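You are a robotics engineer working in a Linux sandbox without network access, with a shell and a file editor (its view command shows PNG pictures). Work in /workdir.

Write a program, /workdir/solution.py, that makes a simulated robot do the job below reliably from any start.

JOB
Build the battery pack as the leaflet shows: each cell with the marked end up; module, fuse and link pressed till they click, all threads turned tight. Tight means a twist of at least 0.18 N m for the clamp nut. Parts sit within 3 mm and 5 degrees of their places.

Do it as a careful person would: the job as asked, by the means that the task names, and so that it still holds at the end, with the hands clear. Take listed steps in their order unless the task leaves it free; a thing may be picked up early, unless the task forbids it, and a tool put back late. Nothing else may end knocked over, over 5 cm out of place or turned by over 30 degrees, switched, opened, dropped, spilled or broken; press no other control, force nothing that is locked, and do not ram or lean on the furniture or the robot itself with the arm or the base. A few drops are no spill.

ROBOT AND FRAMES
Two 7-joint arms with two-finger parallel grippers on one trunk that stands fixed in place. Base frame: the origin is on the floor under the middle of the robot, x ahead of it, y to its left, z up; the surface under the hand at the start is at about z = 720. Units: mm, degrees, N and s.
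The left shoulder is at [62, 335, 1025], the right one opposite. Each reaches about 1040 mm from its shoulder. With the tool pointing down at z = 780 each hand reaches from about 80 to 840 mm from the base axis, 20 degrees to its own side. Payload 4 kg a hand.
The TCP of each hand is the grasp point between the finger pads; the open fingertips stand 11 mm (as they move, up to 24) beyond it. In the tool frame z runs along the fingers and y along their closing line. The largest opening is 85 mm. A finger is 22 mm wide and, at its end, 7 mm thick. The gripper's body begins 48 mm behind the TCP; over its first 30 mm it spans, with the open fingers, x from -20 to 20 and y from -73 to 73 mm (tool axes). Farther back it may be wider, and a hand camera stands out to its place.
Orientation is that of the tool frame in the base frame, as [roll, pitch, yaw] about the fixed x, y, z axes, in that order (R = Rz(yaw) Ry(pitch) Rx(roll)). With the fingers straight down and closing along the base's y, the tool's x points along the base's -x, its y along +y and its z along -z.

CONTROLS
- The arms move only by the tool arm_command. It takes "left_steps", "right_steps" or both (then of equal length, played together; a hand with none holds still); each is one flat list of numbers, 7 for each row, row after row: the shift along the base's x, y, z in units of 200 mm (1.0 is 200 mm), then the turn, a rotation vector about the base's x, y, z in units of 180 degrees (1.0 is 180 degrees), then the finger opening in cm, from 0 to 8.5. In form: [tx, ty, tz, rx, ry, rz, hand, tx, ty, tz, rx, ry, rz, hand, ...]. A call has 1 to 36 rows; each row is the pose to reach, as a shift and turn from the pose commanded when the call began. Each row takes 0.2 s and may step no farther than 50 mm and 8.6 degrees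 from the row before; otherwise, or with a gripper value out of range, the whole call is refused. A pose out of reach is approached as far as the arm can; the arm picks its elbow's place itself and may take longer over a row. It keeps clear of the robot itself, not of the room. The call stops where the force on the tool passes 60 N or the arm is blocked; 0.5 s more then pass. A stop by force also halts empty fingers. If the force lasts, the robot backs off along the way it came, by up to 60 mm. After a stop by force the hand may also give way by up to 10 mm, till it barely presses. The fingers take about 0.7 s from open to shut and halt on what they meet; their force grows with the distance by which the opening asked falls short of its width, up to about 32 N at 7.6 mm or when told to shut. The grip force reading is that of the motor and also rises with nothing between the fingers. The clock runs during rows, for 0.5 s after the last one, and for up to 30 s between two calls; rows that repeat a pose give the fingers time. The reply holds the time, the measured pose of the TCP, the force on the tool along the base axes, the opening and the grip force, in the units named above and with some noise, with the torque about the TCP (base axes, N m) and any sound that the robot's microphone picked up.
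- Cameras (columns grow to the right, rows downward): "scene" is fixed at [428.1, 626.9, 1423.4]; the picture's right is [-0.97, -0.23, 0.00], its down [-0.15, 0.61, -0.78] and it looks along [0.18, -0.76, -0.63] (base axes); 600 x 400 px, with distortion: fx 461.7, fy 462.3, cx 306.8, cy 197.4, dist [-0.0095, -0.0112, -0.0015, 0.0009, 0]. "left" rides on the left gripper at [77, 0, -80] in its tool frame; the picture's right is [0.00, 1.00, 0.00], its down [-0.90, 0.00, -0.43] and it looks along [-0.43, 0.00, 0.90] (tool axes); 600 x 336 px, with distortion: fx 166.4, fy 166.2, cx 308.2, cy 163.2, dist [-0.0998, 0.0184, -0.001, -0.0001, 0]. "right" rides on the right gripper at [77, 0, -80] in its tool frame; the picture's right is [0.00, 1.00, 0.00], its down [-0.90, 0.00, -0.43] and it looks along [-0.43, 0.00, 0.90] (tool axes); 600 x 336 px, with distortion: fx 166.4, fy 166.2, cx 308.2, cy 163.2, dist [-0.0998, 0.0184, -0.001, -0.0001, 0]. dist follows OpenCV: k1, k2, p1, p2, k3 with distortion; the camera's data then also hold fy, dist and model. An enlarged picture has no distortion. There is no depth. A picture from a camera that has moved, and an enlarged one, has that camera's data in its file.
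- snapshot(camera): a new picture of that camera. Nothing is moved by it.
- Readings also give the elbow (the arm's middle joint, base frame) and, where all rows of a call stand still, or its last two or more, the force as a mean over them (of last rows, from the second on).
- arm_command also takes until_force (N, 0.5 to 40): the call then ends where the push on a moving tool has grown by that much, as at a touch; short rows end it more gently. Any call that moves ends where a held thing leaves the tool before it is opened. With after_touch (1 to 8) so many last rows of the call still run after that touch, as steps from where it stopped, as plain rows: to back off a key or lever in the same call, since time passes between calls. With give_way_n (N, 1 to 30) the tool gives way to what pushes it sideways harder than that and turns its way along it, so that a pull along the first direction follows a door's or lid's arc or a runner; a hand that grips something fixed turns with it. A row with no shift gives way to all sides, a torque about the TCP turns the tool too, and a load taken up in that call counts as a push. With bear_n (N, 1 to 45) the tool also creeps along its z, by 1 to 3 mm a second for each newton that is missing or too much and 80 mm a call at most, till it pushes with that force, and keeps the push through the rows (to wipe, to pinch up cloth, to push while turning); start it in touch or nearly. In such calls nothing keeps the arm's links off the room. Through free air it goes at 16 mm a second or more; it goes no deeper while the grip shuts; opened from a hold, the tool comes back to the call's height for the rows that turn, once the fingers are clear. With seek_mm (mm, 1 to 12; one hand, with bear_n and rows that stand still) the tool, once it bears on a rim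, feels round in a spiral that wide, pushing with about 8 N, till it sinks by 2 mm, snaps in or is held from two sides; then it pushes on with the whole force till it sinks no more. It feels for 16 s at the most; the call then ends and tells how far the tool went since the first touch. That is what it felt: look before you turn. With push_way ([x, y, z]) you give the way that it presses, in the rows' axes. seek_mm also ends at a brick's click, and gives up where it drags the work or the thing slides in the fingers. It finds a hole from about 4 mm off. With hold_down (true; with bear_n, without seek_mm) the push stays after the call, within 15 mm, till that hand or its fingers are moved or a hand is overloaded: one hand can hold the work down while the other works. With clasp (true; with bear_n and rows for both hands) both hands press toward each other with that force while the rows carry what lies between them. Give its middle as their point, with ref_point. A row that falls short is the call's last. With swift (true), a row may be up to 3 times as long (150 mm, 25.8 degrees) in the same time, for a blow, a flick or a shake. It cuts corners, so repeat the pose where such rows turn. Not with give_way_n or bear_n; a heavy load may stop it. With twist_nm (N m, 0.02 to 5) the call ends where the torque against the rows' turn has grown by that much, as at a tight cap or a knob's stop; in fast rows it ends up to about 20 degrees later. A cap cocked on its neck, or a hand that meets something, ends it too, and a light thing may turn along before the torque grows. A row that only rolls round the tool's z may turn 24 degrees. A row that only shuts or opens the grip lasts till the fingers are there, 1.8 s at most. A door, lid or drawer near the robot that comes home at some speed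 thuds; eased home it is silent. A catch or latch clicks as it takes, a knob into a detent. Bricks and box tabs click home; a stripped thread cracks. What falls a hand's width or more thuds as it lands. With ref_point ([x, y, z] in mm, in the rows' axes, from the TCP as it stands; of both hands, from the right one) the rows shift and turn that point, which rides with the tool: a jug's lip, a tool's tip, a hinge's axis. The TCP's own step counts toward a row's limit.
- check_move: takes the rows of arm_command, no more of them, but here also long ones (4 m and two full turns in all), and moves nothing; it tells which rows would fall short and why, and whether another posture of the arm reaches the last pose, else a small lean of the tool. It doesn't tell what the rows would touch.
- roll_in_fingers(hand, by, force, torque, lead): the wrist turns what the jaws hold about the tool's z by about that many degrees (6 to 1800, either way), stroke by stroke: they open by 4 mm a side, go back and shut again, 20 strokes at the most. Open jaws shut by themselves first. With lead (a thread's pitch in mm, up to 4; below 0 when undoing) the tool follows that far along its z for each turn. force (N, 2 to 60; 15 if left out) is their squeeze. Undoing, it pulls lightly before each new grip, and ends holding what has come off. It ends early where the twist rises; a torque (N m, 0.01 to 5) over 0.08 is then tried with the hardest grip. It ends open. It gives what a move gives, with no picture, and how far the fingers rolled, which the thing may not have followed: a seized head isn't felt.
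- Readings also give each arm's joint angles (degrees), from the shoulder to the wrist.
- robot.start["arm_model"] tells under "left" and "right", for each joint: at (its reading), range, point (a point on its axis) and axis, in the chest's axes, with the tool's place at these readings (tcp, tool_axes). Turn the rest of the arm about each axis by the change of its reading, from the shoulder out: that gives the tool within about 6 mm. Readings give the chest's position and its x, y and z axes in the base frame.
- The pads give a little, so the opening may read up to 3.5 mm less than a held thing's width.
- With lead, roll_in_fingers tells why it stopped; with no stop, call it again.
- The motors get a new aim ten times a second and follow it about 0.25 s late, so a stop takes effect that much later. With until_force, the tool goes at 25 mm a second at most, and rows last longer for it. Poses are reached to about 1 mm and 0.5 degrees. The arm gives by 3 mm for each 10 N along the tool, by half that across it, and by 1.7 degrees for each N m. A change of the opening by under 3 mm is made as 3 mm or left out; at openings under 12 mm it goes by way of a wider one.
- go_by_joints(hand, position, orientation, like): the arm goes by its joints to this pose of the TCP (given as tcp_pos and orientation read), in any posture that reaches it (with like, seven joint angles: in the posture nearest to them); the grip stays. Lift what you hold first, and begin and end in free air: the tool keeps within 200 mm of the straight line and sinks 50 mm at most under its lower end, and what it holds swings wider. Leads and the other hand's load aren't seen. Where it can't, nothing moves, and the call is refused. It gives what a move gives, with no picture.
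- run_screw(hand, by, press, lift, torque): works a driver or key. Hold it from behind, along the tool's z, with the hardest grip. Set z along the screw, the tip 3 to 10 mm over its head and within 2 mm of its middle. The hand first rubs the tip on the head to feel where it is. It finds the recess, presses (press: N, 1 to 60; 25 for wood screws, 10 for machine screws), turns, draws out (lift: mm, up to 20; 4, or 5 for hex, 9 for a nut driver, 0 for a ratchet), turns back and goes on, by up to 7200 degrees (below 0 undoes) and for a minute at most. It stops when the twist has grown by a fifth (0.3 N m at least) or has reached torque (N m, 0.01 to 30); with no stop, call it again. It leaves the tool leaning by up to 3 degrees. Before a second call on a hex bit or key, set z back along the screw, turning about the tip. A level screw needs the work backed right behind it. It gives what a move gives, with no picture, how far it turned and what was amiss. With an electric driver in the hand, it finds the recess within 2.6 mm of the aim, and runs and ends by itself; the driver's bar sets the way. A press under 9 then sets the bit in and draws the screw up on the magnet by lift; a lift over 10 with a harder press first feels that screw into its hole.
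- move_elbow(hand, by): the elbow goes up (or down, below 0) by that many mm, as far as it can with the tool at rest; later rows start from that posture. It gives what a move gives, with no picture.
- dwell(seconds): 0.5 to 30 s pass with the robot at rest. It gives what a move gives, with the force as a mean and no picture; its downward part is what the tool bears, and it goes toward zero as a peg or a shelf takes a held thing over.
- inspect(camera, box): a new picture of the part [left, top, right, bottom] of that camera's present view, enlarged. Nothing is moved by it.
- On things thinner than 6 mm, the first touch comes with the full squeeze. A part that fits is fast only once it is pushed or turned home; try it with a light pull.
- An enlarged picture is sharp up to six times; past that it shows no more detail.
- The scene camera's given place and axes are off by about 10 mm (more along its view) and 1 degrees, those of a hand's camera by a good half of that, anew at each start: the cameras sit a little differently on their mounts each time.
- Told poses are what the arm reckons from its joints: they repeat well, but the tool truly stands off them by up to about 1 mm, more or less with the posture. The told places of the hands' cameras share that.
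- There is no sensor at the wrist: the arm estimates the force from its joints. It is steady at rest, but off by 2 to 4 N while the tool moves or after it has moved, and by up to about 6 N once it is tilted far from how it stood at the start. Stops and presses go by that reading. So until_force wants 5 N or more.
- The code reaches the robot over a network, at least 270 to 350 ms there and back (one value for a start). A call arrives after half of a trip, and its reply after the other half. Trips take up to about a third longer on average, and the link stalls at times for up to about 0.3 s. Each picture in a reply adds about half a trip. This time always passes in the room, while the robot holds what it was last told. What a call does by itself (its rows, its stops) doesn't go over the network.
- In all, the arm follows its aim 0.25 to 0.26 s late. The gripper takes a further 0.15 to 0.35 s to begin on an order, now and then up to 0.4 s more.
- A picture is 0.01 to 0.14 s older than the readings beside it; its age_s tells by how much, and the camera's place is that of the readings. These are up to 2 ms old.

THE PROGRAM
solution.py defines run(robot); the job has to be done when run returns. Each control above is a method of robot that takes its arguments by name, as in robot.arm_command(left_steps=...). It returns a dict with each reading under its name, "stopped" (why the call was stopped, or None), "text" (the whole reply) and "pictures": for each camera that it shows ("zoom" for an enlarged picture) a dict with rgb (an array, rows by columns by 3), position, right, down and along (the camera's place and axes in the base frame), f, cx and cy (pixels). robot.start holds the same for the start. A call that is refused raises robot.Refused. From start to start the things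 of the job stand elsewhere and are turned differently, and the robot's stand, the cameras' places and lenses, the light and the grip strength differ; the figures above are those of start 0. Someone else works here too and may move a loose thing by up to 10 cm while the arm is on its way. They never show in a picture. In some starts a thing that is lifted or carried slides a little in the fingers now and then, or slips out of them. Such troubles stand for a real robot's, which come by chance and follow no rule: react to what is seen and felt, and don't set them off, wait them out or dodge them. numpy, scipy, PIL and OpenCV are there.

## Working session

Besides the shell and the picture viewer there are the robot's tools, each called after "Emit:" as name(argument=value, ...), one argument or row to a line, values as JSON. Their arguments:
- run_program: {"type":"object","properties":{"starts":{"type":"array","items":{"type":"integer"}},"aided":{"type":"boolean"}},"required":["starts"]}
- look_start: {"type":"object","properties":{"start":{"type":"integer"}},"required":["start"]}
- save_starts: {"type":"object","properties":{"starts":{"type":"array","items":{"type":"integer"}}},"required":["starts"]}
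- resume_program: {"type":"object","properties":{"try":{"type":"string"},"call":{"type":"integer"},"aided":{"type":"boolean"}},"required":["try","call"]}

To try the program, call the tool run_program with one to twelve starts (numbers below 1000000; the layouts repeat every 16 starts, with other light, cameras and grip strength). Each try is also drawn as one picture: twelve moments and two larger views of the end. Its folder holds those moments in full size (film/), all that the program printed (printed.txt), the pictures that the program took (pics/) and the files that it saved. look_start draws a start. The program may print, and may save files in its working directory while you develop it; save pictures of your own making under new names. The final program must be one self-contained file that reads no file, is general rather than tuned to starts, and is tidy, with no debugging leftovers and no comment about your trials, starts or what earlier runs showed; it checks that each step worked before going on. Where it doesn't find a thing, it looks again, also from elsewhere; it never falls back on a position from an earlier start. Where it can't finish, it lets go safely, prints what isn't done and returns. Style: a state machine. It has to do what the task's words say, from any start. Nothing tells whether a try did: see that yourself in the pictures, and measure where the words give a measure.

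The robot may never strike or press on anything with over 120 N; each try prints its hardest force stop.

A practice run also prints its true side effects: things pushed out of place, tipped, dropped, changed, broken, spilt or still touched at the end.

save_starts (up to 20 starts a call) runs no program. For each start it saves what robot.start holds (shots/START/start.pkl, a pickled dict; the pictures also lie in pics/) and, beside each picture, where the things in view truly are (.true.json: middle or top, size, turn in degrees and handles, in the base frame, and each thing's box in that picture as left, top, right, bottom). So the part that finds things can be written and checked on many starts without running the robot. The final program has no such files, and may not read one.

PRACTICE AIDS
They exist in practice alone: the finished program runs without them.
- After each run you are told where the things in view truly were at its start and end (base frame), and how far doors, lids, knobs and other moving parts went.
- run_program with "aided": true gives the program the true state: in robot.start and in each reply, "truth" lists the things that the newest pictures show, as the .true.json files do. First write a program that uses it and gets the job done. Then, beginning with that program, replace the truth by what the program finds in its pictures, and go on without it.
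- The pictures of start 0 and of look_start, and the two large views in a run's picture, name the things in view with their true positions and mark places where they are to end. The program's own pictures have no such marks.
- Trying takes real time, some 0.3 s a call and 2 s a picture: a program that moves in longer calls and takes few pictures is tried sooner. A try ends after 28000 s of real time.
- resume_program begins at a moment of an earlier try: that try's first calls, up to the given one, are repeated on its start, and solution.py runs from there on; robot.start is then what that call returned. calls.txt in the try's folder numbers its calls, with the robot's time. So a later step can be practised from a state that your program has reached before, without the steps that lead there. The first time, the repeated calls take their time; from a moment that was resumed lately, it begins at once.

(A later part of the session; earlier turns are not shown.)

```bash
cd /workdir; cat src/d_hand.py; cat tools/p_map.py
```

```text
# ---------------------------------------------------------------- one arm with its gripper and camera

UPPER_ARM, FOREARM, WRIST_TO_TCP = 420.8, 314.4, 309.5
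LONGEST_REACH = 727.0
ELBOW_SWINGS = np.arange(0.0, 61.0, 10.0)
ROW_SHIFT, ROW_TURN, MOST_ROWS = 45.0, 8.0, 36
# A hand that pushes down gives like a spring, upward and away from its shoulder.
STIFFNESS, SLANT = 1.6, 0.45


def swing_and_twist(pose):
    """The tool's tilt from straight down as a rotation vector, and its turn about its own axis."""
    tilt = unit(np.cross(-UP, pose[:3, 2])) * angle(-UP, pose[:3, 2])
    upright = stepped(pose, np.r_[0, 0, 0, -tilt])
    return tilt, heading(upright) + 180


class Hand:
    def __init__(self, robot, name):
        self.robot, self.name = robot, name
        self.side = 1 if name == "left" else -1
        self.shoulder = np.array([62.0, 335.0 * self.side, 1025.0])
        self.reply = robot.start
        self.aim = self.told_pose       # the pose last commanded
        self.opening = min(self.width, 85.0)
        self.camera = Camera(robot.start["pictures"][name], self.aim)
        self.calibrated = False
        self.clicked = False
        self.shunned = []               # tool poses at which something went wrong

    def call(self, control, **arguments):
        reply = getattr(self.robot, control)(**arguments)
        self.clicked |= bool(re.search("heard:.*(click|snap)", reply["text"]))
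        return reply

    def reading(self, key):
        return self.reply[f"{self.name}_{key}"]

    @property
    def told_pose(self):
        return frame(*self.reading("tcp_pos"), *self.reading("orientation"))

    @property
    def pose(self):
        return shifted(self.told_pose, UP * self.camera.rise)

    @property
    def width(self):
        return self.reading("width")

    # -- what the arm can reach

    def wrist_joints(self, poses):
        """Reach, and joints 5 to 7 for each swing of the elbow, at each of these tool poses."""
        along, closing = poses[:, None, :3, 2], poses[:, None, :3, 1]
        arm = poses[:, None, :3, 3] - WRIST_TO_TCP * along - self.shoulder
        reach = norm(arm, axis=-1, keepdims=True)
        way, length = arm / reach, np.clip(reach, 150, UPPER_ARM + FOREARM - 1)
        outward = self.side * unit(np.cross(UP, way))
        swings = np.radians(ELBOW_SWINGS)[:, None]
        aside = np.cos(swings) * self.side * np.cross(way, outward) + np.sin(swings) * outward
        ahead = (length ** 2 + UPPER_ARM ** 2 - FOREARM ** 2) / (2 * length)
        elbow = ahead * way + np.sqrt(UPPER_ARM ** 2 - ahead ** 2) * aside
        forearm = unit(length * way - elbow)
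        hinge = unit(np.cross(forearm, along))
        return (reach[:, 0, 0], angle_about(forearm, unit(np.cross(elbow, forearm)), hinge),
                angle(forearm, along), self.side * angle_about(along, hinge, -closing))

    def strain(self, poses, unwound=False):
        """How awkward each pose is for the arm: 0 is easy, 1 is near a limit, over 4 out of reach."""
        reach, fifth, sixth, seventh = self.wrist_joints(np.asarray(poses))
        if unwound:
            seventh = np.unwrap(seventh, period=360, axis=0)
            seventh += 360 * np.round((self.reading("joint angles")[6] - seventh[0]) / 360)
        wrist = (excess(np.abs(fifth), 80, 40) + excess(-sixth, -40, 12) + excess(sixth, 100, 7)
                 + excess(np.abs(seventh), 140, 15) + (ELBOW_SWINGS / 80) ** 2)
        stretch = excess(reach, 560, 250) + excess(reach, 690, 30) + excess(reach, 722, 3) + excess(-reach, -330, 35)
        return wrist.min(axis=1) + stretch + excess(-self.side * np.asarray(poses)[:, 1, 3], 90, 130)

    def misgivings(self, poses):
        """A penalty for each pose that is like one at which something went wrong."""
        return sum(0.8 * ((norm(poses[:, :3, 3] - bad[:3, 3], axis=1) < 10) & (dot(poses[:, :3, 0], bad[:3, 0]) > 0.94))
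                   for bad in self.shunned)

    def within_reach(self, pose, most=LONGEST_REACH - 10):
        """The pose, drawn toward the shoulder at its height as far as the reach demands."""
        arm = pose[:3, 3] - WRIST_TO_TCP * pose[:3, 2] - self.shoulder
        over = norm(arm[:2]) - np.sqrt(max(most ** 2 - arm[2] ** 2, 1))
        return shifted(pose, -max(over, 0) * unit(arm * [1, 1, 0]))

    def can_follow(self, poses):
        every = int(np.ceil(len(poses) / MOST_ROWS))
        return "fall short" not in self.call("check_move", **self.rows(poses[::-every][::-1]))["text"]

    # -- moving

    def rows(self, poses):
        rows, last = [], np.zeros(3)
        for pose in poses:
            shift, turn = np.split(step_between(self.aim, pose), 2)
            last = min(turn, turn - 360 * unit(turn), key=lambda turn: norm(turn - last))
            rows += [*shift / 200, *last / 180, self.opening / 10]
        return {f"{self.name}_steps": [float(value) for value in rows]}

    def follow(self, poses, **options):
        """Plays the poses as rows. Returns why the arm stopped, or None."""
        for first in range(0, len(poses), MOST_ROWS):
            part = poses[first:first + MOST_ROWS]
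            self.reply = self.call("arm_command", **self.rows(part), **options)
            stopped = self.reply["stopped"]
            if stopped:
                way = unit((part[-1] - self.aim)[:3, 3])
                reached = shifted(self.aim, way * dot(way, (self.pose - self.aim)[:3, 3]))
                self.aim = reached if "row's line" in stopped else self.pose
                return stopped
            self.aim = part[-1]
        return None

    def use(self, control, **arguments):
        self.reply = self.call(control, hand=self.name, **arguments)
        self.aim = self.pose

    @staticmethod
    def line(start, goal, shift=ROW_SHIFT):
        step = step_between(start, goal)
        count = max(1, int(np.ceil(max(norm(step[:3]) / shift, norm(step[3:]) / ROW_TURN))))
        return [stepped(start, step * (row + 1) / count) for row in range(count)]

    def play(self, poses):
        """Follows poses through free air, where the readings also tell what has truly been commanded."""
        stopped = self.follow(poses)
        if stopped:
            raise Setback(f"the {self.name} arm was held up: {stopped}")
        error = step_between(self.aim, self.pose)
        self.aim = stepped(self.aim, error * (1 if norm(error) > 2.5 else 0.35))

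    def move(self, goal, shift=ROW_SHIFT):
        """A straight move through free air."""
        self.play(self.line(self.aim, goal, shift))

    def lift(self, height):
        self.move(self.within_reach(shifted(self.aim, UP * height), LONGEST_REACH), 8)

    def feel(self, goal, force=8, shift=4.5):
        """A slow straight move that ends at a touch. Tells whether there was one."""
        return bool(self.follow(self.line(self.aim, goal, shift), until_force=force))

    def bear(self, force, seconds, slant=SLANT, **options):
        """Pushes down with this force; with the slant, the push has no sideways part. Tells whether it was stopped."""
        way = -UP - slant * unit((self.aim[:3, 3] - self.shoulder) * [1, 1, 0])
        if self.follow([self.aim] * round(seconds * 5), bear_n=force, push_way=unit(way).tolist(), **options):
            return True
        sprung = self.reading("force")[2] / (STIFFNESS * (1 - SLANT * slant))
        self.aim = shifted(self.aim, way * (self.aim[2, 3] - self.pose[2, 3] + sprung))
        return False

    def ease(self):
        """Takes the push off and leaves the tool where it stands."""
        self.follow(self.line(self.aim, self.pose, 5))

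    def press(self, forces):
        """Pushes with one force after the other till there is a click."""
        for force in forces:
            if not self.clicked:
                self.bear(force, 3)
        self.ease()

    def set_opening(self, opening):
        self.opening = float(np.clip(opening, 0, 85))
        self.follow([self.aim])

    def routes(self, goal, floor, load):
        """Paths to the goal on which gripper and load cross above the floor, the easiest first."""
        points = np.vstack([box_corners(gripper_boxes(max(self.opening, self.width))), load])
        tilt, twist = swing_and_twist(self.aim)
        last_tilt, last_twist = swing_and_twist(goal)
        turn = (last_twist - twist + 180) % 360 - 180
        step, found = goal[:3, 3] - self.aim[:3, 3], []
        for turn in (turn, turn - np.copysign(360, turn)):
            count = int(np.ceil(max(norm(step) / 40, np.hypot(turn, norm(last_tilt - tilt)) / 7.5, 1)))
            path = [self.aim]
            for share in np.linspace(0, 1, count + 1):
                pose = pointing(self.aim[:3, 3] + share * step, twist + share * turn)
                pose = stepped(pose, np.r_[0, 0, 0, tilt + share * (last_tilt - tilt)])
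                pose = shifted(pose, UP * max(floor - apply(pose, points)[:, 2].min(), 0))
                path += self.line(path[-1], self.within_reach(pose, LONGEST_REACH), 30 if share == 0 else ROW_SHIFT)
            path += self.line(path[-1], goal, 20)
            found.append((self.strain(path, unwound=True).max() + count / 30, path[1:]))
        return [path for _, path in sorted(found, key=lambda route: route[0])]

    def travel(self, goal, floor, load=NO_LOAD):
        """Goes up, across and down to the goal; by way of home if the arm's posture allows no other route."""
        path = next(filter(self.can_follow, self.routes(goal, floor, load)), None)
        if not path:
            self.back_off()
            self.go_home()
            path = next(filter(self.can_follow, self.routes(goal, floor, load)), None)
        if not path:
            self.shunned.append(goal)
            raise Setback(f"the {self.name} arm has no way to {goal[:3, 3].round()}")
        self.play(path + [goal] * 2)

    def back_off(self):
        """Goes up and toward the robot, well clear of the bench."""
        x, _, z = self.aim[:3, 3]
        self.move(self.within_reach(shifted(self.aim, UP * max(900 - z, 0))), 20)
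        self.move(self.within_reach(shifted(self.aim, (min(520 - x, 0), 0, max(1000 - self.aim[2, 3], 0)))))

    def go_home(self):
        self.use("go_by_joints", position=[480, 330 * self.side, 1040], orientation=[180, 0, 180 + 40 * self.side],
                 like=[-15, 30, -20, 80, 10, 75, 120])

    # -- looking

    def viewpoint(self, target, yaw, lean, height, aside=10.0):
        """Tool pose at this height from which the target lies that many degrees off the camera's axis."""
        pose = pointing((0, 0, height), yaw, lean)
        eye = pose @ self.camera.on_tool
        sight = (eye @ frame(roll=aside))[:3, 2]
        spot = eye[:3, 3] + sight * (target[2] - eye[2, 3]) / sight[2]
        return self.within_reach(shifted(pose, target - spot))

    def look(self, points=None):
        """An enlarged picture that takes in these points, or all that the fingers leave free."""
        box = [100, 0, 500, 225] if points is None else self.camera.box_round(self.pose, points)
        picture = self.call("inspect", camera=self.name, box=[float(edge) for edge in box])["pictures"]["zoom"]
        return View(picture, self.camera, self.width)

exec(open('/workdir/tools/p_only.py').read())
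def sway(self, force, pivot, steps):
    way = -UP
    rows=[]
    for st in steps:
        c=frame(*pivot); rows+=[stepped(c,st)@inv(c)@self.aim]*2
    self.follow(rows+[self.aim]*3, bear_n=force, push_way=way.tolist())
    self.aim = shifted(self.aim, way * (self.aim[2, 3] - self.pose[2, 3] + self.reading("force")[2] / STIFFNESS))
Hand.sway=sway
def insert(self):
    hand, cradle, seat = self.hand, self.world.cradle, self.move.seat
    for rep in range(3 if seat.kind is MODULE else 1):
        self.sight_cradle(hand, self.above(cradle.pose @ self.move.within @ inv(self.held)), self.load)
        self.check_hold()
        tool = cradle.pose @ self.move.within @ inv(self.held)
        def height(): return hand.pose[2, 3] - tool[2, 3]
        hand.travel(hand.within_reach(self.above(tool), LONGEST_REACH), CRUISE - 8, self.load)
        hand.move(shifted(tool, UP * max(seat.entry + 12, min(height(), 55))), 20)
        hand.clicked = False
        out=[]
        def note(w): out.append('%s %.1f%s'%(w,height(),'*'*hand.clicked))
        hand.feel(shifted(tool, UP * (seat.entry + 2.5)))
        hand.feel(shifted(tool, -UP*2), force=7, shift=1.5); note('touch(yaw%.1f)'%step_between(tool,hand.pose)[5])
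        hand.bear(8,1.6,slant=0); note('bear')
        def piv(): return apply(hand.pose@self.held,(0,0,seat.kind.corners[:,2].min()))
        def w(i,a): return [np.eye(6)[i]*a*s for s in (1,-1,1,-1)]
        moves=[('yaw',w(5,1.5)),('tilt',w(3,1.5)+w(4,1.5)),('side',w(0,1)+w(1,1))]
        moves=moves[rep:]+moves[:rep]
        for nm,st in moves:
            if height()>2.5: hand.sway(8,piv(),st); note(nm)
        if height()>max(seat.entry-2.5,2.5):
            hand.bear(9,0.4,slant=0,seek_mm=2.5); note('seek%s'%np.round((hand.pose-tool)[:2,3],1))
            for nm,st in moves:
                if height()>2.5: hand.sway(8,piv(),st); note(nm)
        LOG('MAP',seat.name,'lean',self.move.place.grip.lean,'; '.join(out))
        hand.ease()
        if hand.clicked or rep==2 or seat.kind is not MODULE: break
        hand.move(shifted(hand.aim,UP*25),3)
    out=[]
    for f in (13,18,23,28):
        if not hand.clicked and (height()<seat.entry-1.5):
            hand.bear(f,2); out.append('%d:%.1f%s'%(f,height(),'*'*hand.clicked))
    LOG('MAP press',' '.join(out))
    hand.ease()
    return self.release
insert.__name__='insert'
Builder.insert=insert
```

```bash
cd /workdir; cat src/e_plan.py src/f_world.py
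```

```text
# ---------------------------------------------------------------- where the parts go and how they can be held

@dataclass(eq=False)
class Seat:
    name: str
    kind: Kind
    pose: np.ndarray        # in the cradle's frame
    entry: float            # the part first meets the pack this far above its seat
    catch: float = 0.0      # and needs a firm push from this height on
    side: int = 0           # of the hand that has to fill it, if it matters
    filled: bool = False
    fast: bool = False      # whether its part has been pressed home or turned tight
    felt_home: int = 0      # how often a press found it at its depth but brought no click

    @property
    def done(self):
        return self.filled and (self.fast or self.kind in (CELL, CLAMP, STRIP))


def leaflet():
    """The seats in the leaflet's order; those of the nuts are where their threads begin."""
    cells = [Seat(f"cell {8 - slot} ({'plus' if slot % 2 else 'minus'} up)", CELL,
                  frame(ROW_X, SLOT_Y[slot], 32.3, pitch=0 if slot % 2 else 180), 24)
             for slot in (7, 5, 3, 1, 6, 4, 2, 0)]
    return cells + [Seat("clamp", CLAMP, frame(ROW_X, 0, 68.2), 13.3),
                    Seat("contact strip", STRIP, frame(ROW_X, 0, 70.3), 10.3),
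                    Seat("right nut", NUT, frame(ROW_X, POSTS[0], 85.7), 3.2, side=-1),
                    Seat("left nut", NUT, frame(ROW_X, POSTS[1], 85.7), 3.2, side=1),
                    Seat("guard module", MODULE, frame(-25, 60, 9.5), 6.6, catch=3.7),
                    Seat("fuse", FUSE, frame(-25, -12, 22), 11, catch=5),
                    Seat("link", LINK, frame(-25, -75, 22.2), 10, catch=3.5)]


@dataclass(eq=False)
class Grip:
    tool: np.ndarray        # in the part's frame
    width: float
    cost: float
    lean: float


def grips(width, lowest, depth, yaws, leans, cost=0.0, side=np.eye(4)):
    """Grips from above whose pads reach down to the lowest point and overlap the part by the depth."""
    pad = grid(spaced(-11, 11, 1), [0], tip_length(width) - spaced(0, 37, 1))
    found = []
    for yaw, lean in itertools.product(yaws, leans):
        points = apply(pointing((0, 0, 0), yaw, lean), pad)
        floor = points[:, 2].min()
        middle = points[points[:, 2] < floor + depth].mean(axis=0)
        tool = pointing(np.subtract(lowest, [middle[0], middle[1], floor]), yaw, lean)
        found.append(Grip(side @ tool, width, cost + (lean / 60) ** 2, lean))
    return found


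SPOT = Kind("spot to press on", [], period=0)
LEANS = (0, -15, 15, -30, 30, -45, 45)
LYING = frame(pitch=-90)
GRIPS = {
    CELL: [grip for end in (frame(), frame(pitch=180)) for grip in (
        grips(18.4, (0, 0, 8.5), 24, [0], LEANS, side=end) + grips(18.4, (0, 0, 16.5), 16, [0], LEANS, 0.8, end)
        + grips(18.4, (19, 0, -6.5), 16, [0, 180], [0], 2, end @ LYING))],
    CLAMP: [grip for y in (0, -25, 25, -50, 50, -75, 75) for grip in grips(26.5, (0, y, -10.5), 10.5, [90], LEANS, (y / 55) ** 2)],
    STRIP: grips(15, (0, 0, 2), 10, [0], LEANS) + grips(20, (0, 0, 2), 10, [90], LEANS, 0.3),
    NUT: grips(25, (0, 0, -6), 11, [0], LEANS),
    MODULE: [grip for x in (0, -4, 4, -8, 8) for grip in grips(24, (x, -6, 2.5), 6.5, [0, 180], LEANS, (x / 4.5) ** 2)]
    + grips(17, (0, -6, 2.5), 6.5, [90, 270], LEANS, 0.3) + grips(46, (0, 0, -6.5), 6.5, [0, 180], LEANS, 3),
    FUSE: grips(29, (1.5, 0, -2.6), 7, [0, 180], (0, -20, 20, -35, 35, -45, 45, -55, 55, -62, 62), side=LYING),
    LINK: grips(22, (1.5, 0, -4), 10, [0, 180], (0, -20, 20, -35, 35, -45, 45, -55, 55, -62, 62), side=LYING),
    CRADLE: grips(36, (-25, -12, 2.5), 10, [0], (0, 15, 30, 45)),
    SPOT: grips(0, (0, 0, 0), 1, [0], (0, -15, 15, -30, 30)),
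}

TOO_COSTLY = 7.0
PICK_STROKE, RELEASE_STROKE = 9.0, 6.0
HOVER = 60.0


@dataclass
class Hold:
    """A hand holding a part that stands at a pose."""
    hand: Hand
    grip: Grip
    pose: np.ndarray
    cost: float

    @property
    def tool(self):
        return self.pose @ self.grip.tool


@dataclass
class Move:
    """A part's way from where it lies to a seat, or else to a free spot on the mat."""
    part: Part
    pick: Hold
    place: Hold
    cost: float
    seat: Seat = None
    within: np.ndarray = None   # the part's pose in that seat, in the cradle's frame
    meeting: tuple = None       # the holds of the giving and the taking hand in a handover
    retreat: bool = False       # whether it only empties the hand after a setback


def cheapest(options):
    return min((option for option in options if option), key=lambda option: option.cost, default=None)


class Planner:
    """Chooses hands and grips for one kind of part among the given obstacles."""

    def __init__(self, hands, kind, obstacles):
        self.hands, self.kind, self.obstacles = hands, kind, obstacles
        self.tree = cKDTree(obstacles[:, :2])

    def crowding(self, tool, width, stroke):
        """A penalty for the little room that the gripper has here and on its way down."""
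        boxes = gripper_boxes(width + stroke, stroke)
        corners = apply(tool, box_corners(boxes))
        if corners[:, 2].min() < TABLE + 1:
            return np.inf
        near = self.obstacles[np.all((self.obstacles > corners.min(axis=0) - 6) & (self.obstacles < corners.max(axis=0) + 6), axis=1)]
        near, room = apply(inv(tool), near), 6.0
        for lift in (0, 12, 28, 55):
            points = near - lift * tool[2, :3]
            room = min(room, box_distance(boxes, points[np.all(np.abs(points - (25, 0, -140)) < (85, 82, 175), axis=1)]))
            if room < 0.8:
                return np.inf
        return excess(-room, -6, 3.3)

    def hold(self, hand, grip, poses, stroke, lift=HOVER):
        """The easiest of these poses at which the hand can have the part in this grip, or None."""
        tools = poses @ grip.tool
        upward = tools.copy()
        upward[:, 2, 3] += lift
        costs = (np.maximum(hand.strain(tools), hand.strain(upward)) + hand.misgivings(tools)
                 + excess(angle(tools[:, :3, 2], -UP), 58, 4) + (tools[:, 2, 1] / 0.45) ** 2)
        best = Hold(hand, grip, None, TOO_COSTLY)
        for which in np.argsort(costs):
            if costs[which] < best.cost - 0.05:
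                cost = costs[which] + self.crowding(tools[which], grip.width, stroke)
                best = min(best, Hold(hand, grip, poses[which], cost), key=lambda hold: hold.cost)
        return best if best.pose is not None else None

    def holds(self, pose, stroke, like=None, lift=HOVER):
        """The ways to hold the part at a pose, the easiest first; like limits them to some hands and grips."""
        pairs = [(hold.hand, hold.grip) for hold in like] if like is not None else itertools.product(self.hands, GRIPS[self.kind])
        found = [self.hold(hand, grip, pose @ self.kind.spins, stroke, lift) for hand, grip in pairs]
        return sorted(filter(None, found), key=lambda hold: hold.cost + hold.grip.cost)

    def places(self, pose, side):
        """The ways to hold the part in its seat; a nut has to be turned by the upright tool of its side."""
        if self.kind is NUT:
            return [hold for hold in self.holds(pose, PICK_STROKE, lift=14) if hold.grip.lean == 0 and hold.hand.side == side]
        return self.holds(pose, RELEASE_STROKE)

    @staticmethod
    def direct(part, picks, places):
        return cheapest(Move(part, pick, place, pick.cost + place.cost + pick.grip.cost) for pick in picks for place in places
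                        if pick.hand is place.hand and pick.grip is place.grip)

    def handed_over(self, part, picks, places):
        """One hand picks a cell up and the other takes it by the free end."""
        pairs = [Move(part, pick, place, 3 + pick.cost + pick.grip.cost + place.cost + place.grip.cost)
                 for pick in picks for place in places
                 if pick.hand is not place.hand and pick.grip.tool[2, 3] * place.grip.tool[2, 3] < 0]
        for move in sorted(pairs, key=lambda move: move.cost)[:12]:
            move.meeting = meet(move.pick, move.place)
            if move.meeting:
                return move
        return None

    def free_poses(self, bench, pitch, height, most=10):
        """Poses on the mat with room all round, within easy reach."""
        spots = bench.area(15, -25, -70, -25, -25)
        poses = [frame(*spot, TABLE + height, pitch=pitch, yaw=yaw) for spot in spots for yaw in (0, -25, 25)[:1 + 2 * self.kind.long]]
        spine = grid([0], spaced(-112, 112, 8) if self.kind.long else [0], [0])
        room = np.array([self.tree.query(apply(pose, spine)[:, :2])[0].min() for pose in poses])
        inside = np.array([np.all(np.abs(apply(inv(bench.pose) @ pose, spine)[:, :2]) < bench.half - 10) for pose in poses])
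        merit = np.minimum(room, 55) - 0.05 * np.array([norm(pose[:2, 3] - (560, 0)) for pose in poses])
        chosen = []
        for which in np.argsort(-merit):
            if inside[which] and room[which] > 24 and all(norm(poses[which][:2, 3] - other[:2, 3]) > 50 for other in chosen):
                chosen.append(poses[which])
        yaws = [0] if self.kind.long or not self.kind.period else range(0, 360, 30)
        return [stepped(pose, [0, 0, 0, 0, 0, yaw]) for pose in chosen[:most] for yaw in yaws]

    def staged(self, part, picks, stages, places=None):
        """Puts the part down at that stage from which it gets to its seat most easily."""
        moves = []
        for stage in stages:
            onward = self.direct(part, self.holds(stage, PICK_STROKE, places[:6]), places) if places else None
            move = (onward or not places) and self.direct(part, picks, self.holds(stage, PICK_STROKE, picks[:6]))
            if move:
                move.cost += 2 + (onward.cost if onward else 0)
                moves.append(move)
        return cheapest(moves)


def meet(pick, place):
    """Where in the air two hands can both hold a cell, or None."""
    giver_above = np.sign(pick.grip.tool[2, 3]) * pick.hand.side
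    found = []
    for x, tilt, yaw in itertools.product((440, 500), (-30, -15, 0, 15, 30), (-20, 0, 20)):
        poses = frame(x, 0, 930, roll=tilt - 90 * giver_above, yaw=yaw) @ CELL.spins
        pair = []
        for hold in (pick, place):
            tools = poses @ hold.grip.tool
            lowest = (tools @ np.c_[box_corners(gripper_boxes(30)), np.ones(128)].T)[:, 2].min(axis=1)
            costs = hold.hand.strain(tools) + excess(-lowest, -860, 10) + excess(tools[:, 2, 2], -0.3, 0.4)
            pair.append(Hold(hold.hand, hold.grip, poses[np.argmin(costs)], costs.min()))
        found.append(pair)
    boxes, skin = gripper_boxes(20 + PICK_STROKE, PICK_STROKE), gripper_points(20 + PICK_STROKE)
    for giver, taker in sorted(found, key=lambda pair: pair[0].cost + pair[1].cost):
        if giver.cost + taker.cost < 3 and box_distance(boxes, apply(inv(giver.tool) @ taker.tool, skin)) > 6:
            return giver, taker
    return None


# ---------------------------------------------------------------- what is known, and what to move next

class World:
    def __init__(self, hands):
        self.hands, self.seats, self.loose = hands, leaflet(), []
        self.bench = self.cradle = None
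        self.ghosts = []        # parts that were not there on a closer look

    def pose_of(self, seat):
        return self.cradle.pose @ seat.pose

    def nut_of(self, hand):
        return next(seat for seat in self.seats if seat.side == hand.side)

    def built(self):
        return [self.cradle] + [Part(seat.kind, self.pose_of(seat)) for seat in self.seats if seat.filled]

    def obstacles(self, *without):
        parts = [part for part in self.built() + self.loose if part not in without]
        return np.vstack([self.bench.boards, self.bench.wood] + [part.points for part in parts])

    def take_stock(self, views, thorough):
        """Finds the fixed things and as many loose parts of each kind as there are empty seats."""
        self.bench, self.loose = Bench(views, self.cradle), []
        wanted = [seat.kind for seat in self.seats if not seat.filled]
        for kind in dict.fromkeys(wanted):
            found = find_loose(kind, views, self.bench, self.built(), wanted.count(kind), thorough)
            found.sort(key=lambda entry: 0.4 * self.doubts(entry[1]) - entry[0])
            self.loose += [part for _, part in found[:wanted.count(kind)]]

    def doubts(self, part):
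        return sum(ghost.kind is part.kind and norm(ghost.pose[:2, 3] - part.pose[:2, 3]) < 12 for ghost in self.ghosts)

    def lying_on(self, part):
        """The loose parts that would be lifted with this one."""
        def over(other):
            points = apply(inv(part.pose), other.points)
            return sum(np.sum(solid.depth(points - drop * part.pose[2, :3]) > 1.5) for drop in range(4, 30, 4)
                       for solid in part.kind.solids[:2])

        return [other for other in self.loose if other is not part and other.pose[2, 3] > part.pose[2, 3] - 3 and over(other) > 3]

    def has_room(self, part, tool, width):
        return Planner(self.hands, part.kind, self.obstacles(part)).crowding(tool, width, RELEASE_STROKE) < np.inf

    def rest_for(self, kind, pose):
        """The usual rest of this kind that is nearest to the pose."""
        rests = [rest for rest in kind.rests if rest[0] % 90 == 0]
        return min(rests, key=lambda rest: (abs(rest[0] - angle(pose[:3, 2], UP)) // 20, rest[1]))

    def move_aside(self, part, keep_free):
        """A move that takes a part to a free spot, clear of the given points."""
        planner = Planner(self.hands, part.kind, self.obstacles(part))
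        picks = planner.holds(part.pose, PICK_STROKE)
        spots = Planner(self.hands, part.kind, np.vstack([planner.obstacles, keep_free]))
        return planner.staged(part, picks, spots.free_poses(self.bench, *self.rest_for(part.kind, part.pose)))

    def move_back(self, part, hold):
        """A move that brings a part from this hold to a free spot, or None."""
        planner = Planner(self.hands, part.kind, self.obstacles(part))
        rests = {pitch: height for pitch, height in part.kind.rests[::-1] if pitch % 90 == 0}
        for rests in (rests.items(), part.kind.falls):
            move = planner.staged(part, [hold], [pose for rest in rests for pose in planner.free_poses(self.bench, *rest)])
            if move:
                return move
        return None

    def next_move(self, seat):
        """The move that fills the seat or, if there is none, one that leads to it."""
        goal, kind = self.pose_of(seat), seat.kind
        parts = [part for part in self.loose if part.kind is kind]
        if not parts:
            raise Setback(f"no loose {kind.name} is to be seen")
        free = [part for part in parts if not self.lying_on(part)]
        planners = {part: Planner(self.hands, kind, self.obstacles(part)) for part in free}
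        picks = {part: planners[part].holds(part.pose, PICK_STROKE) for part in free}
        places = Planner(self.hands, kind, self.obstacles(*parts[:len(parts) == 1])).places(goal, seat.side)
        move = cheapest(Planner.direct(part, picks[part], places) for part in free)
        if kind is CELL and not move:
            turned = [part for part in free if part.pose[:3, 2] @ goal[:3, 2] < 0.5]
            same = len(free) - len(turned)
            move = not same and cheapest(planners[part].handed_over(part, picks[part], places) for part in turned)
        if move:
            move.seat, move.within = seat, inv(self.cradle.pose) @ move.place.pose
        if not move or move.cost > 6 and not move.meeting:
            rest = self.rest_for(kind, goal)
            easiest = sorted((part for part in free if picks[part] and (kind is not CELL or part.pose[:3, 2] @ goal[:3, 2] > -0.5)),
                             key=lambda part: picks[part][0].cost)
            move = cheapest([move] + [planners[part].staged(part, picks[part], planners[part].free_poses(self.bench, *rest), places)
                                      for part in easiest[:1] if places])
        return move or self.clearing_move(parts, goal)

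    def post_strain(self, cradle):
        """How hard it is for upright hands to reach both posts of a cradle at this pose."""
        return max(hand.strain(cradle @ shifted(self.nut_of(hand).pose, UP * 14) @ NUT.spins @ GRIPS[NUT][0].tool).min()
                   for hand in self.hands)

    def posts_too_far(self):
        return self.post_strain(self.cradle.pose) > 1

    def cradle_move(self):
        """A move that brings both posts under an upright hand, or clears its way; None if they are."""
        def gap(points, pose):
            return box_distance(np.array([[(-43, -120, -PLATE), (47, 120, 200)]]), apply(inv(pose), points))

        if not self.posts_too_far():
            return None
        now, strain = self.cradle.pose, self.post_strain
        options, least = [], min(8, gap(self.bench.wood, now) - 0.5)
        for shift in grid(spaced(-110, 0, 10), spaced(-60, 60, 10), [0]):
            way = [shifted(now, shift * share) for share in (0.3, 0.6, 1)]
            if strain(way[-1]) < strain(now) - 0.3 and min(gap(self.bench.wood, pose) for pose in way) > least:
                blockers = [part for part in self.loose if min(gap(part.points, pose) for pose in way) < 8
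                            or gap(part.points, way[-1]) < min(32, gap(part.points, now))]
                options.append((2 * strain(way[-1]) + norm(shift) / 50 + 0.7 * len(blockers), way, blockers))
        fixed = set()
        for _, way, blockers in sorted(options, key=lambda option: option[0]):
            if fixed.intersection(blockers):
                continue
            if blockers:
                move = self.move_aside(blockers[0], np.vstack([apply(pose, CRADLE.points) for pose in way]))
                fixed.add(blockers[0])
            else:
                around = np.vstack([self.obstacles(self.cradle), apply(now, CRADLE.solids[-3].corners)])
                planner = Planner(self.hands, CRADLE, around)
                move = planner.direct(self.cradle, planner.holds(now, PICK_STROKE),
                                      Planner(self.hands, CRADLE, self.bench.wood).holds(way[-1], PICK_STROKE))
            if move:
                return move
        return None

    def fingertip_hold(self, hands, spot):
        """How one of these hands can set its shut fingertips on this point."""
        obstacles = self.obstacles()
        holds = Planner(hands, SPOT, obstacles[obstacles[:, 2] > spot[2] + 2]).holds(frame(*spot), 0)
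        if not holds:
            raise Setback("no way was found to press there")
        return holds[0]

    def clearing_move(self, parts, goal):
        """A move that takes away what lies on or next to one of these parts."""
        for part in parts:
            tree = cKDTree(part.points[:, :2])
            gaps = {other: tree.query(other.points[:, :2])[0].min() for other in self.loose if other is not part}
            for other in self.lying_on(part) or sorted((other for other in gaps if gaps[other] < 35), key=gaps.get):
                move = self.move_aside(other, np.vstack([part.points, other.points]))
                if move:
                    return move
        raise Setback(f"no way was found to hold the {parts[0].kind.name}")
```

```bash
cd /workdir; cat src/c_vision.py
```

```text
# ---------------------------------------------------------------- finding things in pictures

def likeness(kind, views, turn, places, most=400):
    """How well the part, so turned, fits the views at each of these places: about 1 at best."""
    points, normals, codes = kind.spots
    points, normals, halo, halo_normals = (apply(turn, each) for each in (points, normals, *kind.halo))
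    chosen = sample(np.flatnonzero((points[:, 2] > kind.buried) & (normals[:, 2] > -0.9)), most)
    points, normals, codes = points[chosen], normals[chosen], codes[chosen]
    halo, halo_normals = sample(halo, most // 2), sample(halo_normals, most // 2)
    groups = 1.0 * (codes[:, None] == np.unique(codes))
    credit, seen = np.zeros((2, len(places), groups.shape[1]))
    spill, around = np.zeros((2, len(places)))
    for view in views:
        shown = view.shows(places, margin=np.ptp(points, axis=0).max() / 2)
        toward = unit(view.pose[:3, 3] - places[shown])
        colours = view.colour_at(view.project(places[shown, None] + points))
        weights = np.maximum(toward @ normals.T - 0.15, 0) * (colours != HIDDEN)
        credit[shown] += (weights * ((colours == codes) - 0.5 * (colours == COLOUR_CODE["mat"]))) @ groups
        seen[shown] += weights @ groups
        colours = view.colour_at(view.project(places[shown, None] + halo))
        weights = (np.abs(toward @ halo_normals.T) < 0.5) & (colours != HIDDEN)
        spill[shown] += (weights & (colours == COLOUR_CODE[kind.colour])).sum(axis=1)
        around[shown] += weights.sum(axis=1)
    shares = np.sqrt(seen)
    return dot(shares, credit / (seen + 0.5)) / (shares.sum(axis=1) + 0.1) - 0.8 * spill / (around + 1)


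def likeness_at(kind, views, pose):
    return likeness(kind, views, shifted(pose, -pose[:3, 3]), pose[None, :3, 3])[0]


def coloured_places(colour, views, places, margin):
    """Those places near which the colour shows in a fair share of the views."""
    votes, voters = np.zeros((2, len(places)))
    offsets = grid([-margin, 0, margin], [-margin, 0, margin], [0])
    for view in views:
        shown = np.flatnonzero(view.shows(places))
        colours = view.colour_at(view.project(places[shown, None] + offsets))
        votes[shown] += (colours == COLOUR_CODE[colour]).any(axis=1)
        voters[shown] += (colours != HIDDEN).all(axis=1)
    return places[votes > 0.45 * voters]


def search(kind, views, area, rests, most=1):
    """The likeliest poses, well apart, with their likeness. A rest is a height with the turns to try there."""
    found = []
    for height, turns in rests:
        places = coloured_places(kind.colour, views, np.c_[area, np.full(len(area), height)], 0.42 * kind.size[0])
        rough = sample(places, 20000 // len(turns))
        if len(places):
            scores = np.array([likeness(kind, views, turn, rough, 50) for turn in turns])
            leads = np.argsort(-scores, axis=None)[:15 + 6 * most]
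            for which in np.unique(leads // len(rough)):
                near = cKDTree(rough[leads[leads // len(rough) == which] % len(rough)]).query(places)[0] < 14
                found += [(score, shifted(turns[which], place))
                          for score, place in zip(likeness(kind, views, turns[which], places[near]), places[near])]
    best = []
    for score, pose in sorted(found, key=lambda entry: -entry[0]):
        if len(best) < most and all(norm(pose[:2, 3] - other[:2, 3]) > 17 for _, other in best):
            best.append((score, pose))
    return best


def outline_points(kind, solid, pose, view):
    """Points where a vivid colour ends on the outline of one solid of a part.

    Returns the points, the directions out of that colour in the picture, and the colour's codes.
    """
    pixels = view.project(apply(pose, solid.corners))
    starts = cv2.convexHull(pixels.astype(np.float32), returnPoints=False).ravel()
    ends = np.roll(starts, -1)
    sides = pixels[ends] - pixels[starts]
    lengths = np.r_[0, np.cumsum(norm(solid.corners[ends] - solid.corners[starts], axis=1))]
    along = spaced(0.4, lengths[-1] - 0.4, max(lengths[-1] / 160, 1.2))
    side = np.searchsorted(lengths, along) - 1
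    share = ((along - lengths[side]) / np.diff(lengths)[side])[:, None]
    points = solid.corners[starts[side]] * (1 - share) + solid.corners[ends[side]] * share
    outward = unit(sides[side, ::-1] * [1, -1])
    outward *= np.sign(dot(outward, pixels[starts[side]] - pixels.mean(axis=0)))[:, None]
    camera = inv(pose) @ view.pose
    eye, aside = camera[:3, 3], 0.4 * outward @ camera[:3, :2].T
    inner, outer = kind.colours_along(eye, np.vstack([points - aside, points + aside]) - eye).reshape(2, -1)
    within = points - 3 * aside
    mirrored = solid.grazed(eye, within - eye) & (view.colour_at(view.project(apply(pose, within))) != inner)
    keep = (inner == COLOUR_CODE[solid.colour]) & (outer != inner) & ~mirrored
    if COLOUR_CODE[solid.colour] not in VIVID:
        inner, outward, keep = outer, -outward, keep & np.isin(outer, VIVID)
    return apply(pose, points[keep]), outward[keep], inner[keep]


def outlines(kind, views, pose):
    """Each view that has any of the part's outline, with the points, directions and colours of that."""
    found = []
    for view in views:
        pieces = [outline_points(kind, solid, pose, view) for solid in kind.solids if solid.colour]
        found.append((view, *map(np.concatenate, zip(*pieces))))
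    return [outline for outline in found if len(outline[1])]


def find_edges(view, points, outward, codes, reach):
    """Where its colour ends, within reach of each outline point.

    Returns the points that could be seen, the normals of the planes from the camera through their
    edges, and which of them had an edge.
    """
    scale = view.f / norm(points.mean(axis=0) - view.pose[:3, 3])
    band = int(np.clip(round(scale), 2, 5))
    offsets = np.arange(-int(reach * scale) - 2 * band, int(reach * scale) + 2 * band + 1)
    centres = view.project(points)
    colours = view.colour_at(centres[:, None] + offsets[:, None] * outward[:, None])
    sums = [np.cumsum(mask, axis=1) for mask in (colours == codes[:, None], colours == HIDDEN)]
    inner, middle, outer = sums[0][:, :-2 * band], sums[0][:, band:-band], sums[0][:, 2 * band:]
    fall = (2 * middle - inner - outer) / band * (sums[1][:, 2 * band:] == sums[1][:, :-2 * band])
    cuts = offsets[band:-band] + 0.5
    best = np.argmax(fall - 0.3 * np.abs(cuts) / cuts[-1], axis=1)
    edges = centres + cuts[best, None] * outward
    profile = view.rgb_at(edges[:, None] + np.linspace(-2.5, 2.5, 11)[:, None] * outward[:, None])
    contrast = profile[:, :1] - profile[:, -1:]
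    inside = np.clip(dot(profile - profile[:, -1:], contrast) / (dot(contrast, contrast) + 1), 0, 1)
    edges += (inside.sum(axis=1) / 2 - 2.75)[:, None] * outward
    planes = unit(np.c_[outward, -dot(outward, edges - view.centre) / view.f] @ view.pose[:3, :3].T)
    found = fall.max(axis=1) > 0.7
    seen = found | (view.colour_at(centres) != HIDDEN)
    return points[seen], planes[seen], found[seen]


def snap_outline(kind, views, guess, spread):
    """Of many poses spread round the guess, the one with most of its outline near an edge of its colour."""
    pose, best = guess, np.zeros(6)
    for narrowing, band in ((1.0, 1.3), (0.35, 0.9), (0.12, 0.6)):
        tries = np.vstack([best, best + narrowing * np.random.default_rng(0).normal(size=(1200, 6))])
        steps, found = (tries - best) @ spread, outlines(kind, views, pose)
        every = 1 + sum(len(outline[1]) for outline in found) // 300
        hits = [np.zeros((len(steps), 1))]
        for view, *outline in found:
            points, outward, codes = (each[::every] for each in outline)
            pixels = view.project(points + steps[:, None, :3] + np.cross(np.radians(steps[:, None, 3:]), points - pose[:3, 3]))
            across = outward * max(band * view.f / norm(pose[:3, 3] - view.pose[:3, 3]), 1.5)
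            inner, outer = view.colour_at(pixels - across), view.colour_at(pixels + across)
            hits.append((inner == codes) & (outer != codes) & (outer != HIDDEN))
        winner = np.argmax(np.hstack(hits).mean(axis=1) - 0.012 * dot(tries, tries))
        pose, best = stepped(pose, steps[winner]), tries[winner]
    return pose


def fit_outline(kind, views, guess, play, axes=np.eye(3), reach=2.0):
    """Moves the part till its outlines lie on the edges in the views.

    play tells how far the guess may be off, along and about the given axes. Returns the pose and the
    share of the visible outline that lies on an edge.
    """
    spread = np.kron(np.eye(2), axes.T) * np.array(play, float)[:, None]
    pose, prior, share = snap_outline(kind, views, guess, spread), inv(spread).T, 0.0
    for reach in np.maximum(reach * np.array([1, 1, 0.6, 0.35, 0.2]), 1.2):
        rows = [np.zeros((0, 8))]
        for view, *outline in outlines(kind, views, pose):
            points, planes, found = find_edges(view, *outline, reach)
            levers = np.radians(np.cross(points - pose[:3, 3], planes))
            rows.append(np.c_[planes, levers, dot(planes, view.pose[:3, 3] - points), found])
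        rows = np.vstack(rows)
        slopes, gaps = rows[rows[:, 7] > 0, :6], rows[rows[:, 7] > 0, 6]
        if len(gaps) < 8:
            return pose, 0.0
        step, moved = np.zeros(6), step_between(guess, pose)
        for width in reach * np.array([0.8, 0.4, 0.25]):
            weights = np.sqrt(160 * len(views) / max(len(gaps), 60) / (1 + ((gaps - slopes @ step) / width) ** 2))
            step = np.linalg.lstsq(np.vstack([slopes * weights[:, None], prior]),
                                   np.r_[gaps * weights, -prior @ moved], rcond=None)[0]
        pose, share = stepped(pose, step), np.sum(np.abs(gaps - slopes @ step) < 0.8) / len(rows)
    return pose, share


def stands_at(kind, views, pose):
    """Whether the views show the part at this pose, not leaning."""
    lean = 0.1 if kind.long else 2
    found, share = fit_outline(kind, views, pose, [1.5, 1.5, 1, lean, lean, 1.5])
    step = step_between(pose, found)
    return share > (0.62 if len(views) == 1 else 0.45) and norm(step[:2]) < 4.5 and norm(step[3:5]) < 7


def pin_contrast(kind, views, pose):
    """How clearly a part's pins stand out from what lies beside them: 0 to 1."""
    contrasts = [np.zeros(1)]
    for view, pin in itertools.product(views, kind.solids[1:] if kind.pins else []):
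        aside = np.ptp(pin.outline[:, 1]) / 2 + 1.8
        points = grid([0], pin.outline[:, 1].mean() + [-aside, 0, aside], spaced(pin.bottom + 2.5, pin.top - 2, 1))
        eye = apply(inv(pose), view.pose[:3, 3])
        hidden = kind.solids[0].entry(eye, points - eye) < 1
        pixels = view.project(apply(pose, points))
        seen = ~(hidden | (view.colour_at(pixels) == HIDDEN)).reshape(3, -1).any(axis=0)
        left, middle, right = view.rgb_at(pixels.reshape(3, -1, 2))
        contrasts.append(np.sqrt(np.maximum(dot(middle - left, middle - right), 0))[seen])
    return min(np.concatenate(contrasts).mean() / 60, 1)


def fit_part(kind, views, guess, play, reach=2.0):
    """Fits a lying part and finds which way round it lies. Returns its pose, likeness and share of outline."""
    pose, share = fit_outline(kind, views, guess, play, reach=reach)
    if len(kind.lookalikes) > 1:
        pose = max((pose @ turn for turn in kind.lookalikes),
                   key=lambda pose: likeness_at(kind, views, pose) + pin_contrast(kind, views, pose))
    return pose, likeness_at(kind, views, pose), share


# ---------------------------------------------------------------- the cradle's label

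LABEL_HEIGHT = TABLE + PLATE
LABEL_CORNERS = grid([-14, 14], [-104, 104], [0, 22])
MARKS = [(slot % 2 == 1, pose) for slot, y in enumerate(SLOT_Y)
         for pose in (frame(0, y, 0), frame(8.1, y, 13.8, pitch=-90))]
MARK_CORNERS = np.vstack([apply(pose, grid([-6, 6], [-12, 12], [0])) for _, pose in MARKS])
ROW_BOX = np.array([[(8.5, -116, 0), (36, 116, 70)]])
FINGERTIPS = np.array([(11, 46.7, 8.6), (11, -46.7, 8.6)])
ROUND_FINGERTIPS = grid([11], [-68, 68], [-28, 28])
FINE = 0.25     # spacing of the samples in which marks are looked for


def readable_marks(camera, tool, boxes):
    """How much of the label shows past the boxes from this tool pose in the cradle's frame: 0 to 8."""
    eye = tool @ camera.on_tool
    local = apply(inv(eye), MARK_CORNERS)
    clear = (np.all(np.abs(local[:, :2]) < (1.2, 0.85) * local[:, 2:], axis=1)
             & ~crosses(boxes, camera.on_tool[:3, 3], apply(inv(tool), MARK_CORNERS))
             & ~crosses(ROW_BOX, eye[:3, 3], MARK_CORNERS))
    facing = [angle(eye[:3, 3] - pose[:3, 3], pose[:3, 2]) < 60 for _, pose in MARKS]
    return (clear.reshape(-1, 4).all(axis=1) & facing).reshape(-1, 2).any(axis=1).sum()


def summit(profile):
    """Where a profile peaks, in samples from its middle; NaN if it does so at one of its ends."""
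    at = np.argmax(profile)
    if not 0 < at < len(profile) - 1:
        return np.nan
    low, top, high = profile[at - 1:at + 2]
    return at - (len(profile) - 1) / 2 + (low - high) / (2 * (low - 2 * top + high) - 1e-9)


def flat_patch(length, width):
    """Points that cover a rectangle, as rows and columns."""
    x, y = np.meshgrid(spaced(-length / 2, length / 2, FINE), spaced(-width / 2, width / 2, FINE), indexing="ij")
    return np.stack([x, y, 0 * x], -1)


def read_marks(view, cradle):
    """The middles of the label's plus and minus marks: in the cradle's frame and in the picture."""
    patch, mark_patch = flat_patch(27, 36), flat_patch(14, 23)
    u, v = np.abs(mark_patch[..., 0]), np.abs(mark_patch[..., 1])
    minus = (v < 4) & (u < 1) | (v > 10.7) | (u > 6.2)
    found = []
    for plus, mark in MARKS:
        pose = cradle @ mark
        sight, covered = view.pose[:3, 3] - pose[:3, 3], view.colour_at(view.project(apply(pose, mark_patch[::8, ::8])))
        if angle(sight, pose[:3, 2]) > 68 or np.any(covered == HIDDEN):
            continue
        shape = (minus | plus & (v < 1) & (u < 4.3)).astype(np.float32)
        shape = cv2.GaussianBlur(shape, (0, 0), 0.8 * norm(sight) / view.f / FINE)
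        match = cv2.matchTemplate(view.rgb_at(view.project(apply(pose, patch))).min(axis=2), shape, cv2.TM_CCOEFF_NORMED)
        shift = FINE * np.array([summit(match.max(axis=1)), summit(match.max(axis=0)), 0])
        if match.max() > 0.6 and np.isfinite(shift).all():
            found.append(np.r_[mark[:3, 3], view.project(apply(pose, shift))])
    return np.reshape(found, (-1, 5))


def read_fingertips(views):
    """The tips of the light stripes on the open pads: in the tool frame and in the first of the views."""
    def colours(tip, patch):
        return np.array([view.rgb_at(view.project(apply(view.tool @ frame(*tip, pitch=-90), patch))) for view in views])

    stripe, asides, changes = (np.abs(flat_patch(1, 9)[:1, :, 1]) < 3.1).astype(np.float32), [], []
    for tip in FINGERTIPS:
        flanks = np.minimum(colours(tip, flat_patch(12, 21) - (17, 0, 0)).min(axis=3).mean(axis=(0, 1)), 110)
        asides.append(FINE * summit(cv2.matchTemplate(flanks[None], stripe, cv2.TM_CCOEFF_NORMED)[0]))
        ends = colours(tip, flat_patch(17, 3) + (0, np.nan_to_num(asides[-1]), 0)).mean(axis=2)
        changes.append(norm(ends[:, 3:] - ends[:, :-3], axis=2).max(axis=0))
    first = np.argmax(np.max(changes, axis=0) > 0.4 * np.max(changes))
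    near = np.abs(np.arange(len(changes[0])) - first - 2) < 7
    steps = np.array([(0, aside, FINE * summit(change * near)) for aside, change in zip(asides, changes)])
    if not np.isfinite(steps).all():
        raise Setback("the fingertips could not be made out")
    return np.c_[FINGERTIPS, views[0].project(apply(views[0].tool, FINGERTIPS + steps))]


def sight_label(view, near):
    """Looks for the label round this pose. Returns the cradle's rough pose and the marks, or None."""
    area = near[:2, 3] + grid(spaced(-21, 21, 3), spaced(-21, 21, 3))
    turns = [frame(yaw=heading(near) + turn) for turn in spaced(-6, 6, 2)]
    found = [pose for score, pose in search(CRADLE, [view], area, [(near[2, 3], turns)]) if score > 0.35]
    found += [snap_outline(CRADLE, [view], pose, np.diag([3, 4, 0, 0, 0, 1.5])) for pose in found]
    marks, pose = max(((read_marks(view, pose), pose) for pose in [near] + found), key=lambda pair: len(pair[0]))
    if len(marks) < 3:
        return None
    pose = fit_label(view, marks, pose, rise=10)
    marks = read_marks(view, pose)
    return (pose, marks) if len(marks) >= 4 and np.ptp(marks[:, 1]) > 70 else None


def unmistakable(sighting):
    """Whether so much of the label was read that it cannot have been taken for itself two slots further on."""
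    return bool(sighting) and np.ptp(sighting[1][:, 1]) > 130


def misses(view, pose, marks):
    """How far the marks of a thing at this pose lie from where they were read, in units of their accuracy."""
    points = apply(pose, marks[:, :3])
    scale = norm(view.pose[:3, 3] - points, axis=1)[:, None] / view.f
    return ((view.project(points) - marks[:, 3:]) * scale).ravel() / 0.08


def fit_label(view, marks, guess, rise=0.7):
    """The cradle's pose from the marks in one view; rise tells how far the guess may be off in height."""
    def residuals(x):
        return np.r_[misses(view, frame(*x[:3], yaw=x[3]), marks), (x[2] - guess[2, 3]) / rise]

    x = least_squares(residuals, np.r_[guess[:3, 3], heading(guess)], loss="soft_l1").x
    return frame(*x[:3], yaw=x[3])


def fit_camera(camera, sightings, guess, tip_views=()):
    """Corrects the camera's place by views of the label, in each of which the arm is a little off, and of the
    fingertips. Returns the cradle's pose."""
    tips = read_fingertips(tip_views) if tip_views else None
    spread = np.repeat([8, 0.5] + [0.6, 0.1] * len(sightings), 3)

    def residuals(x):
        pose, steps = frame(*x[:3], yaw=x[3]), x[4:].reshape(-1, 6)
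        camera.correction = stepped(np.eye(4), steps[0])
        seen = [misses(view, stepped(pose, step), marks) for (view, marks), step in zip(sightings, steps[1:])]
        seen += [misses(view, view.tool, tips) for view in tip_views[:1]]
        return np.r_[np.concatenate(seen), (x[2] - LABEL_HEIGHT) / 0.7, x[4:] / spread]

    start = np.r_[guess[:2, 3], LABEL_HEIGHT, heading(guess), step_between(np.eye(4), camera.correction)]
    x = least_squares(residuals, np.r_[start, np.zeros(6 * len(sightings))], loss="soft_l1").x
    left = np.abs(residuals(x))
    if np.median(left) > 2 or left[-len(spread):].max() > 6:
        raise Setback("the views of the label do not agree")
    return frame(*x[:3], yaw=x[3])
```

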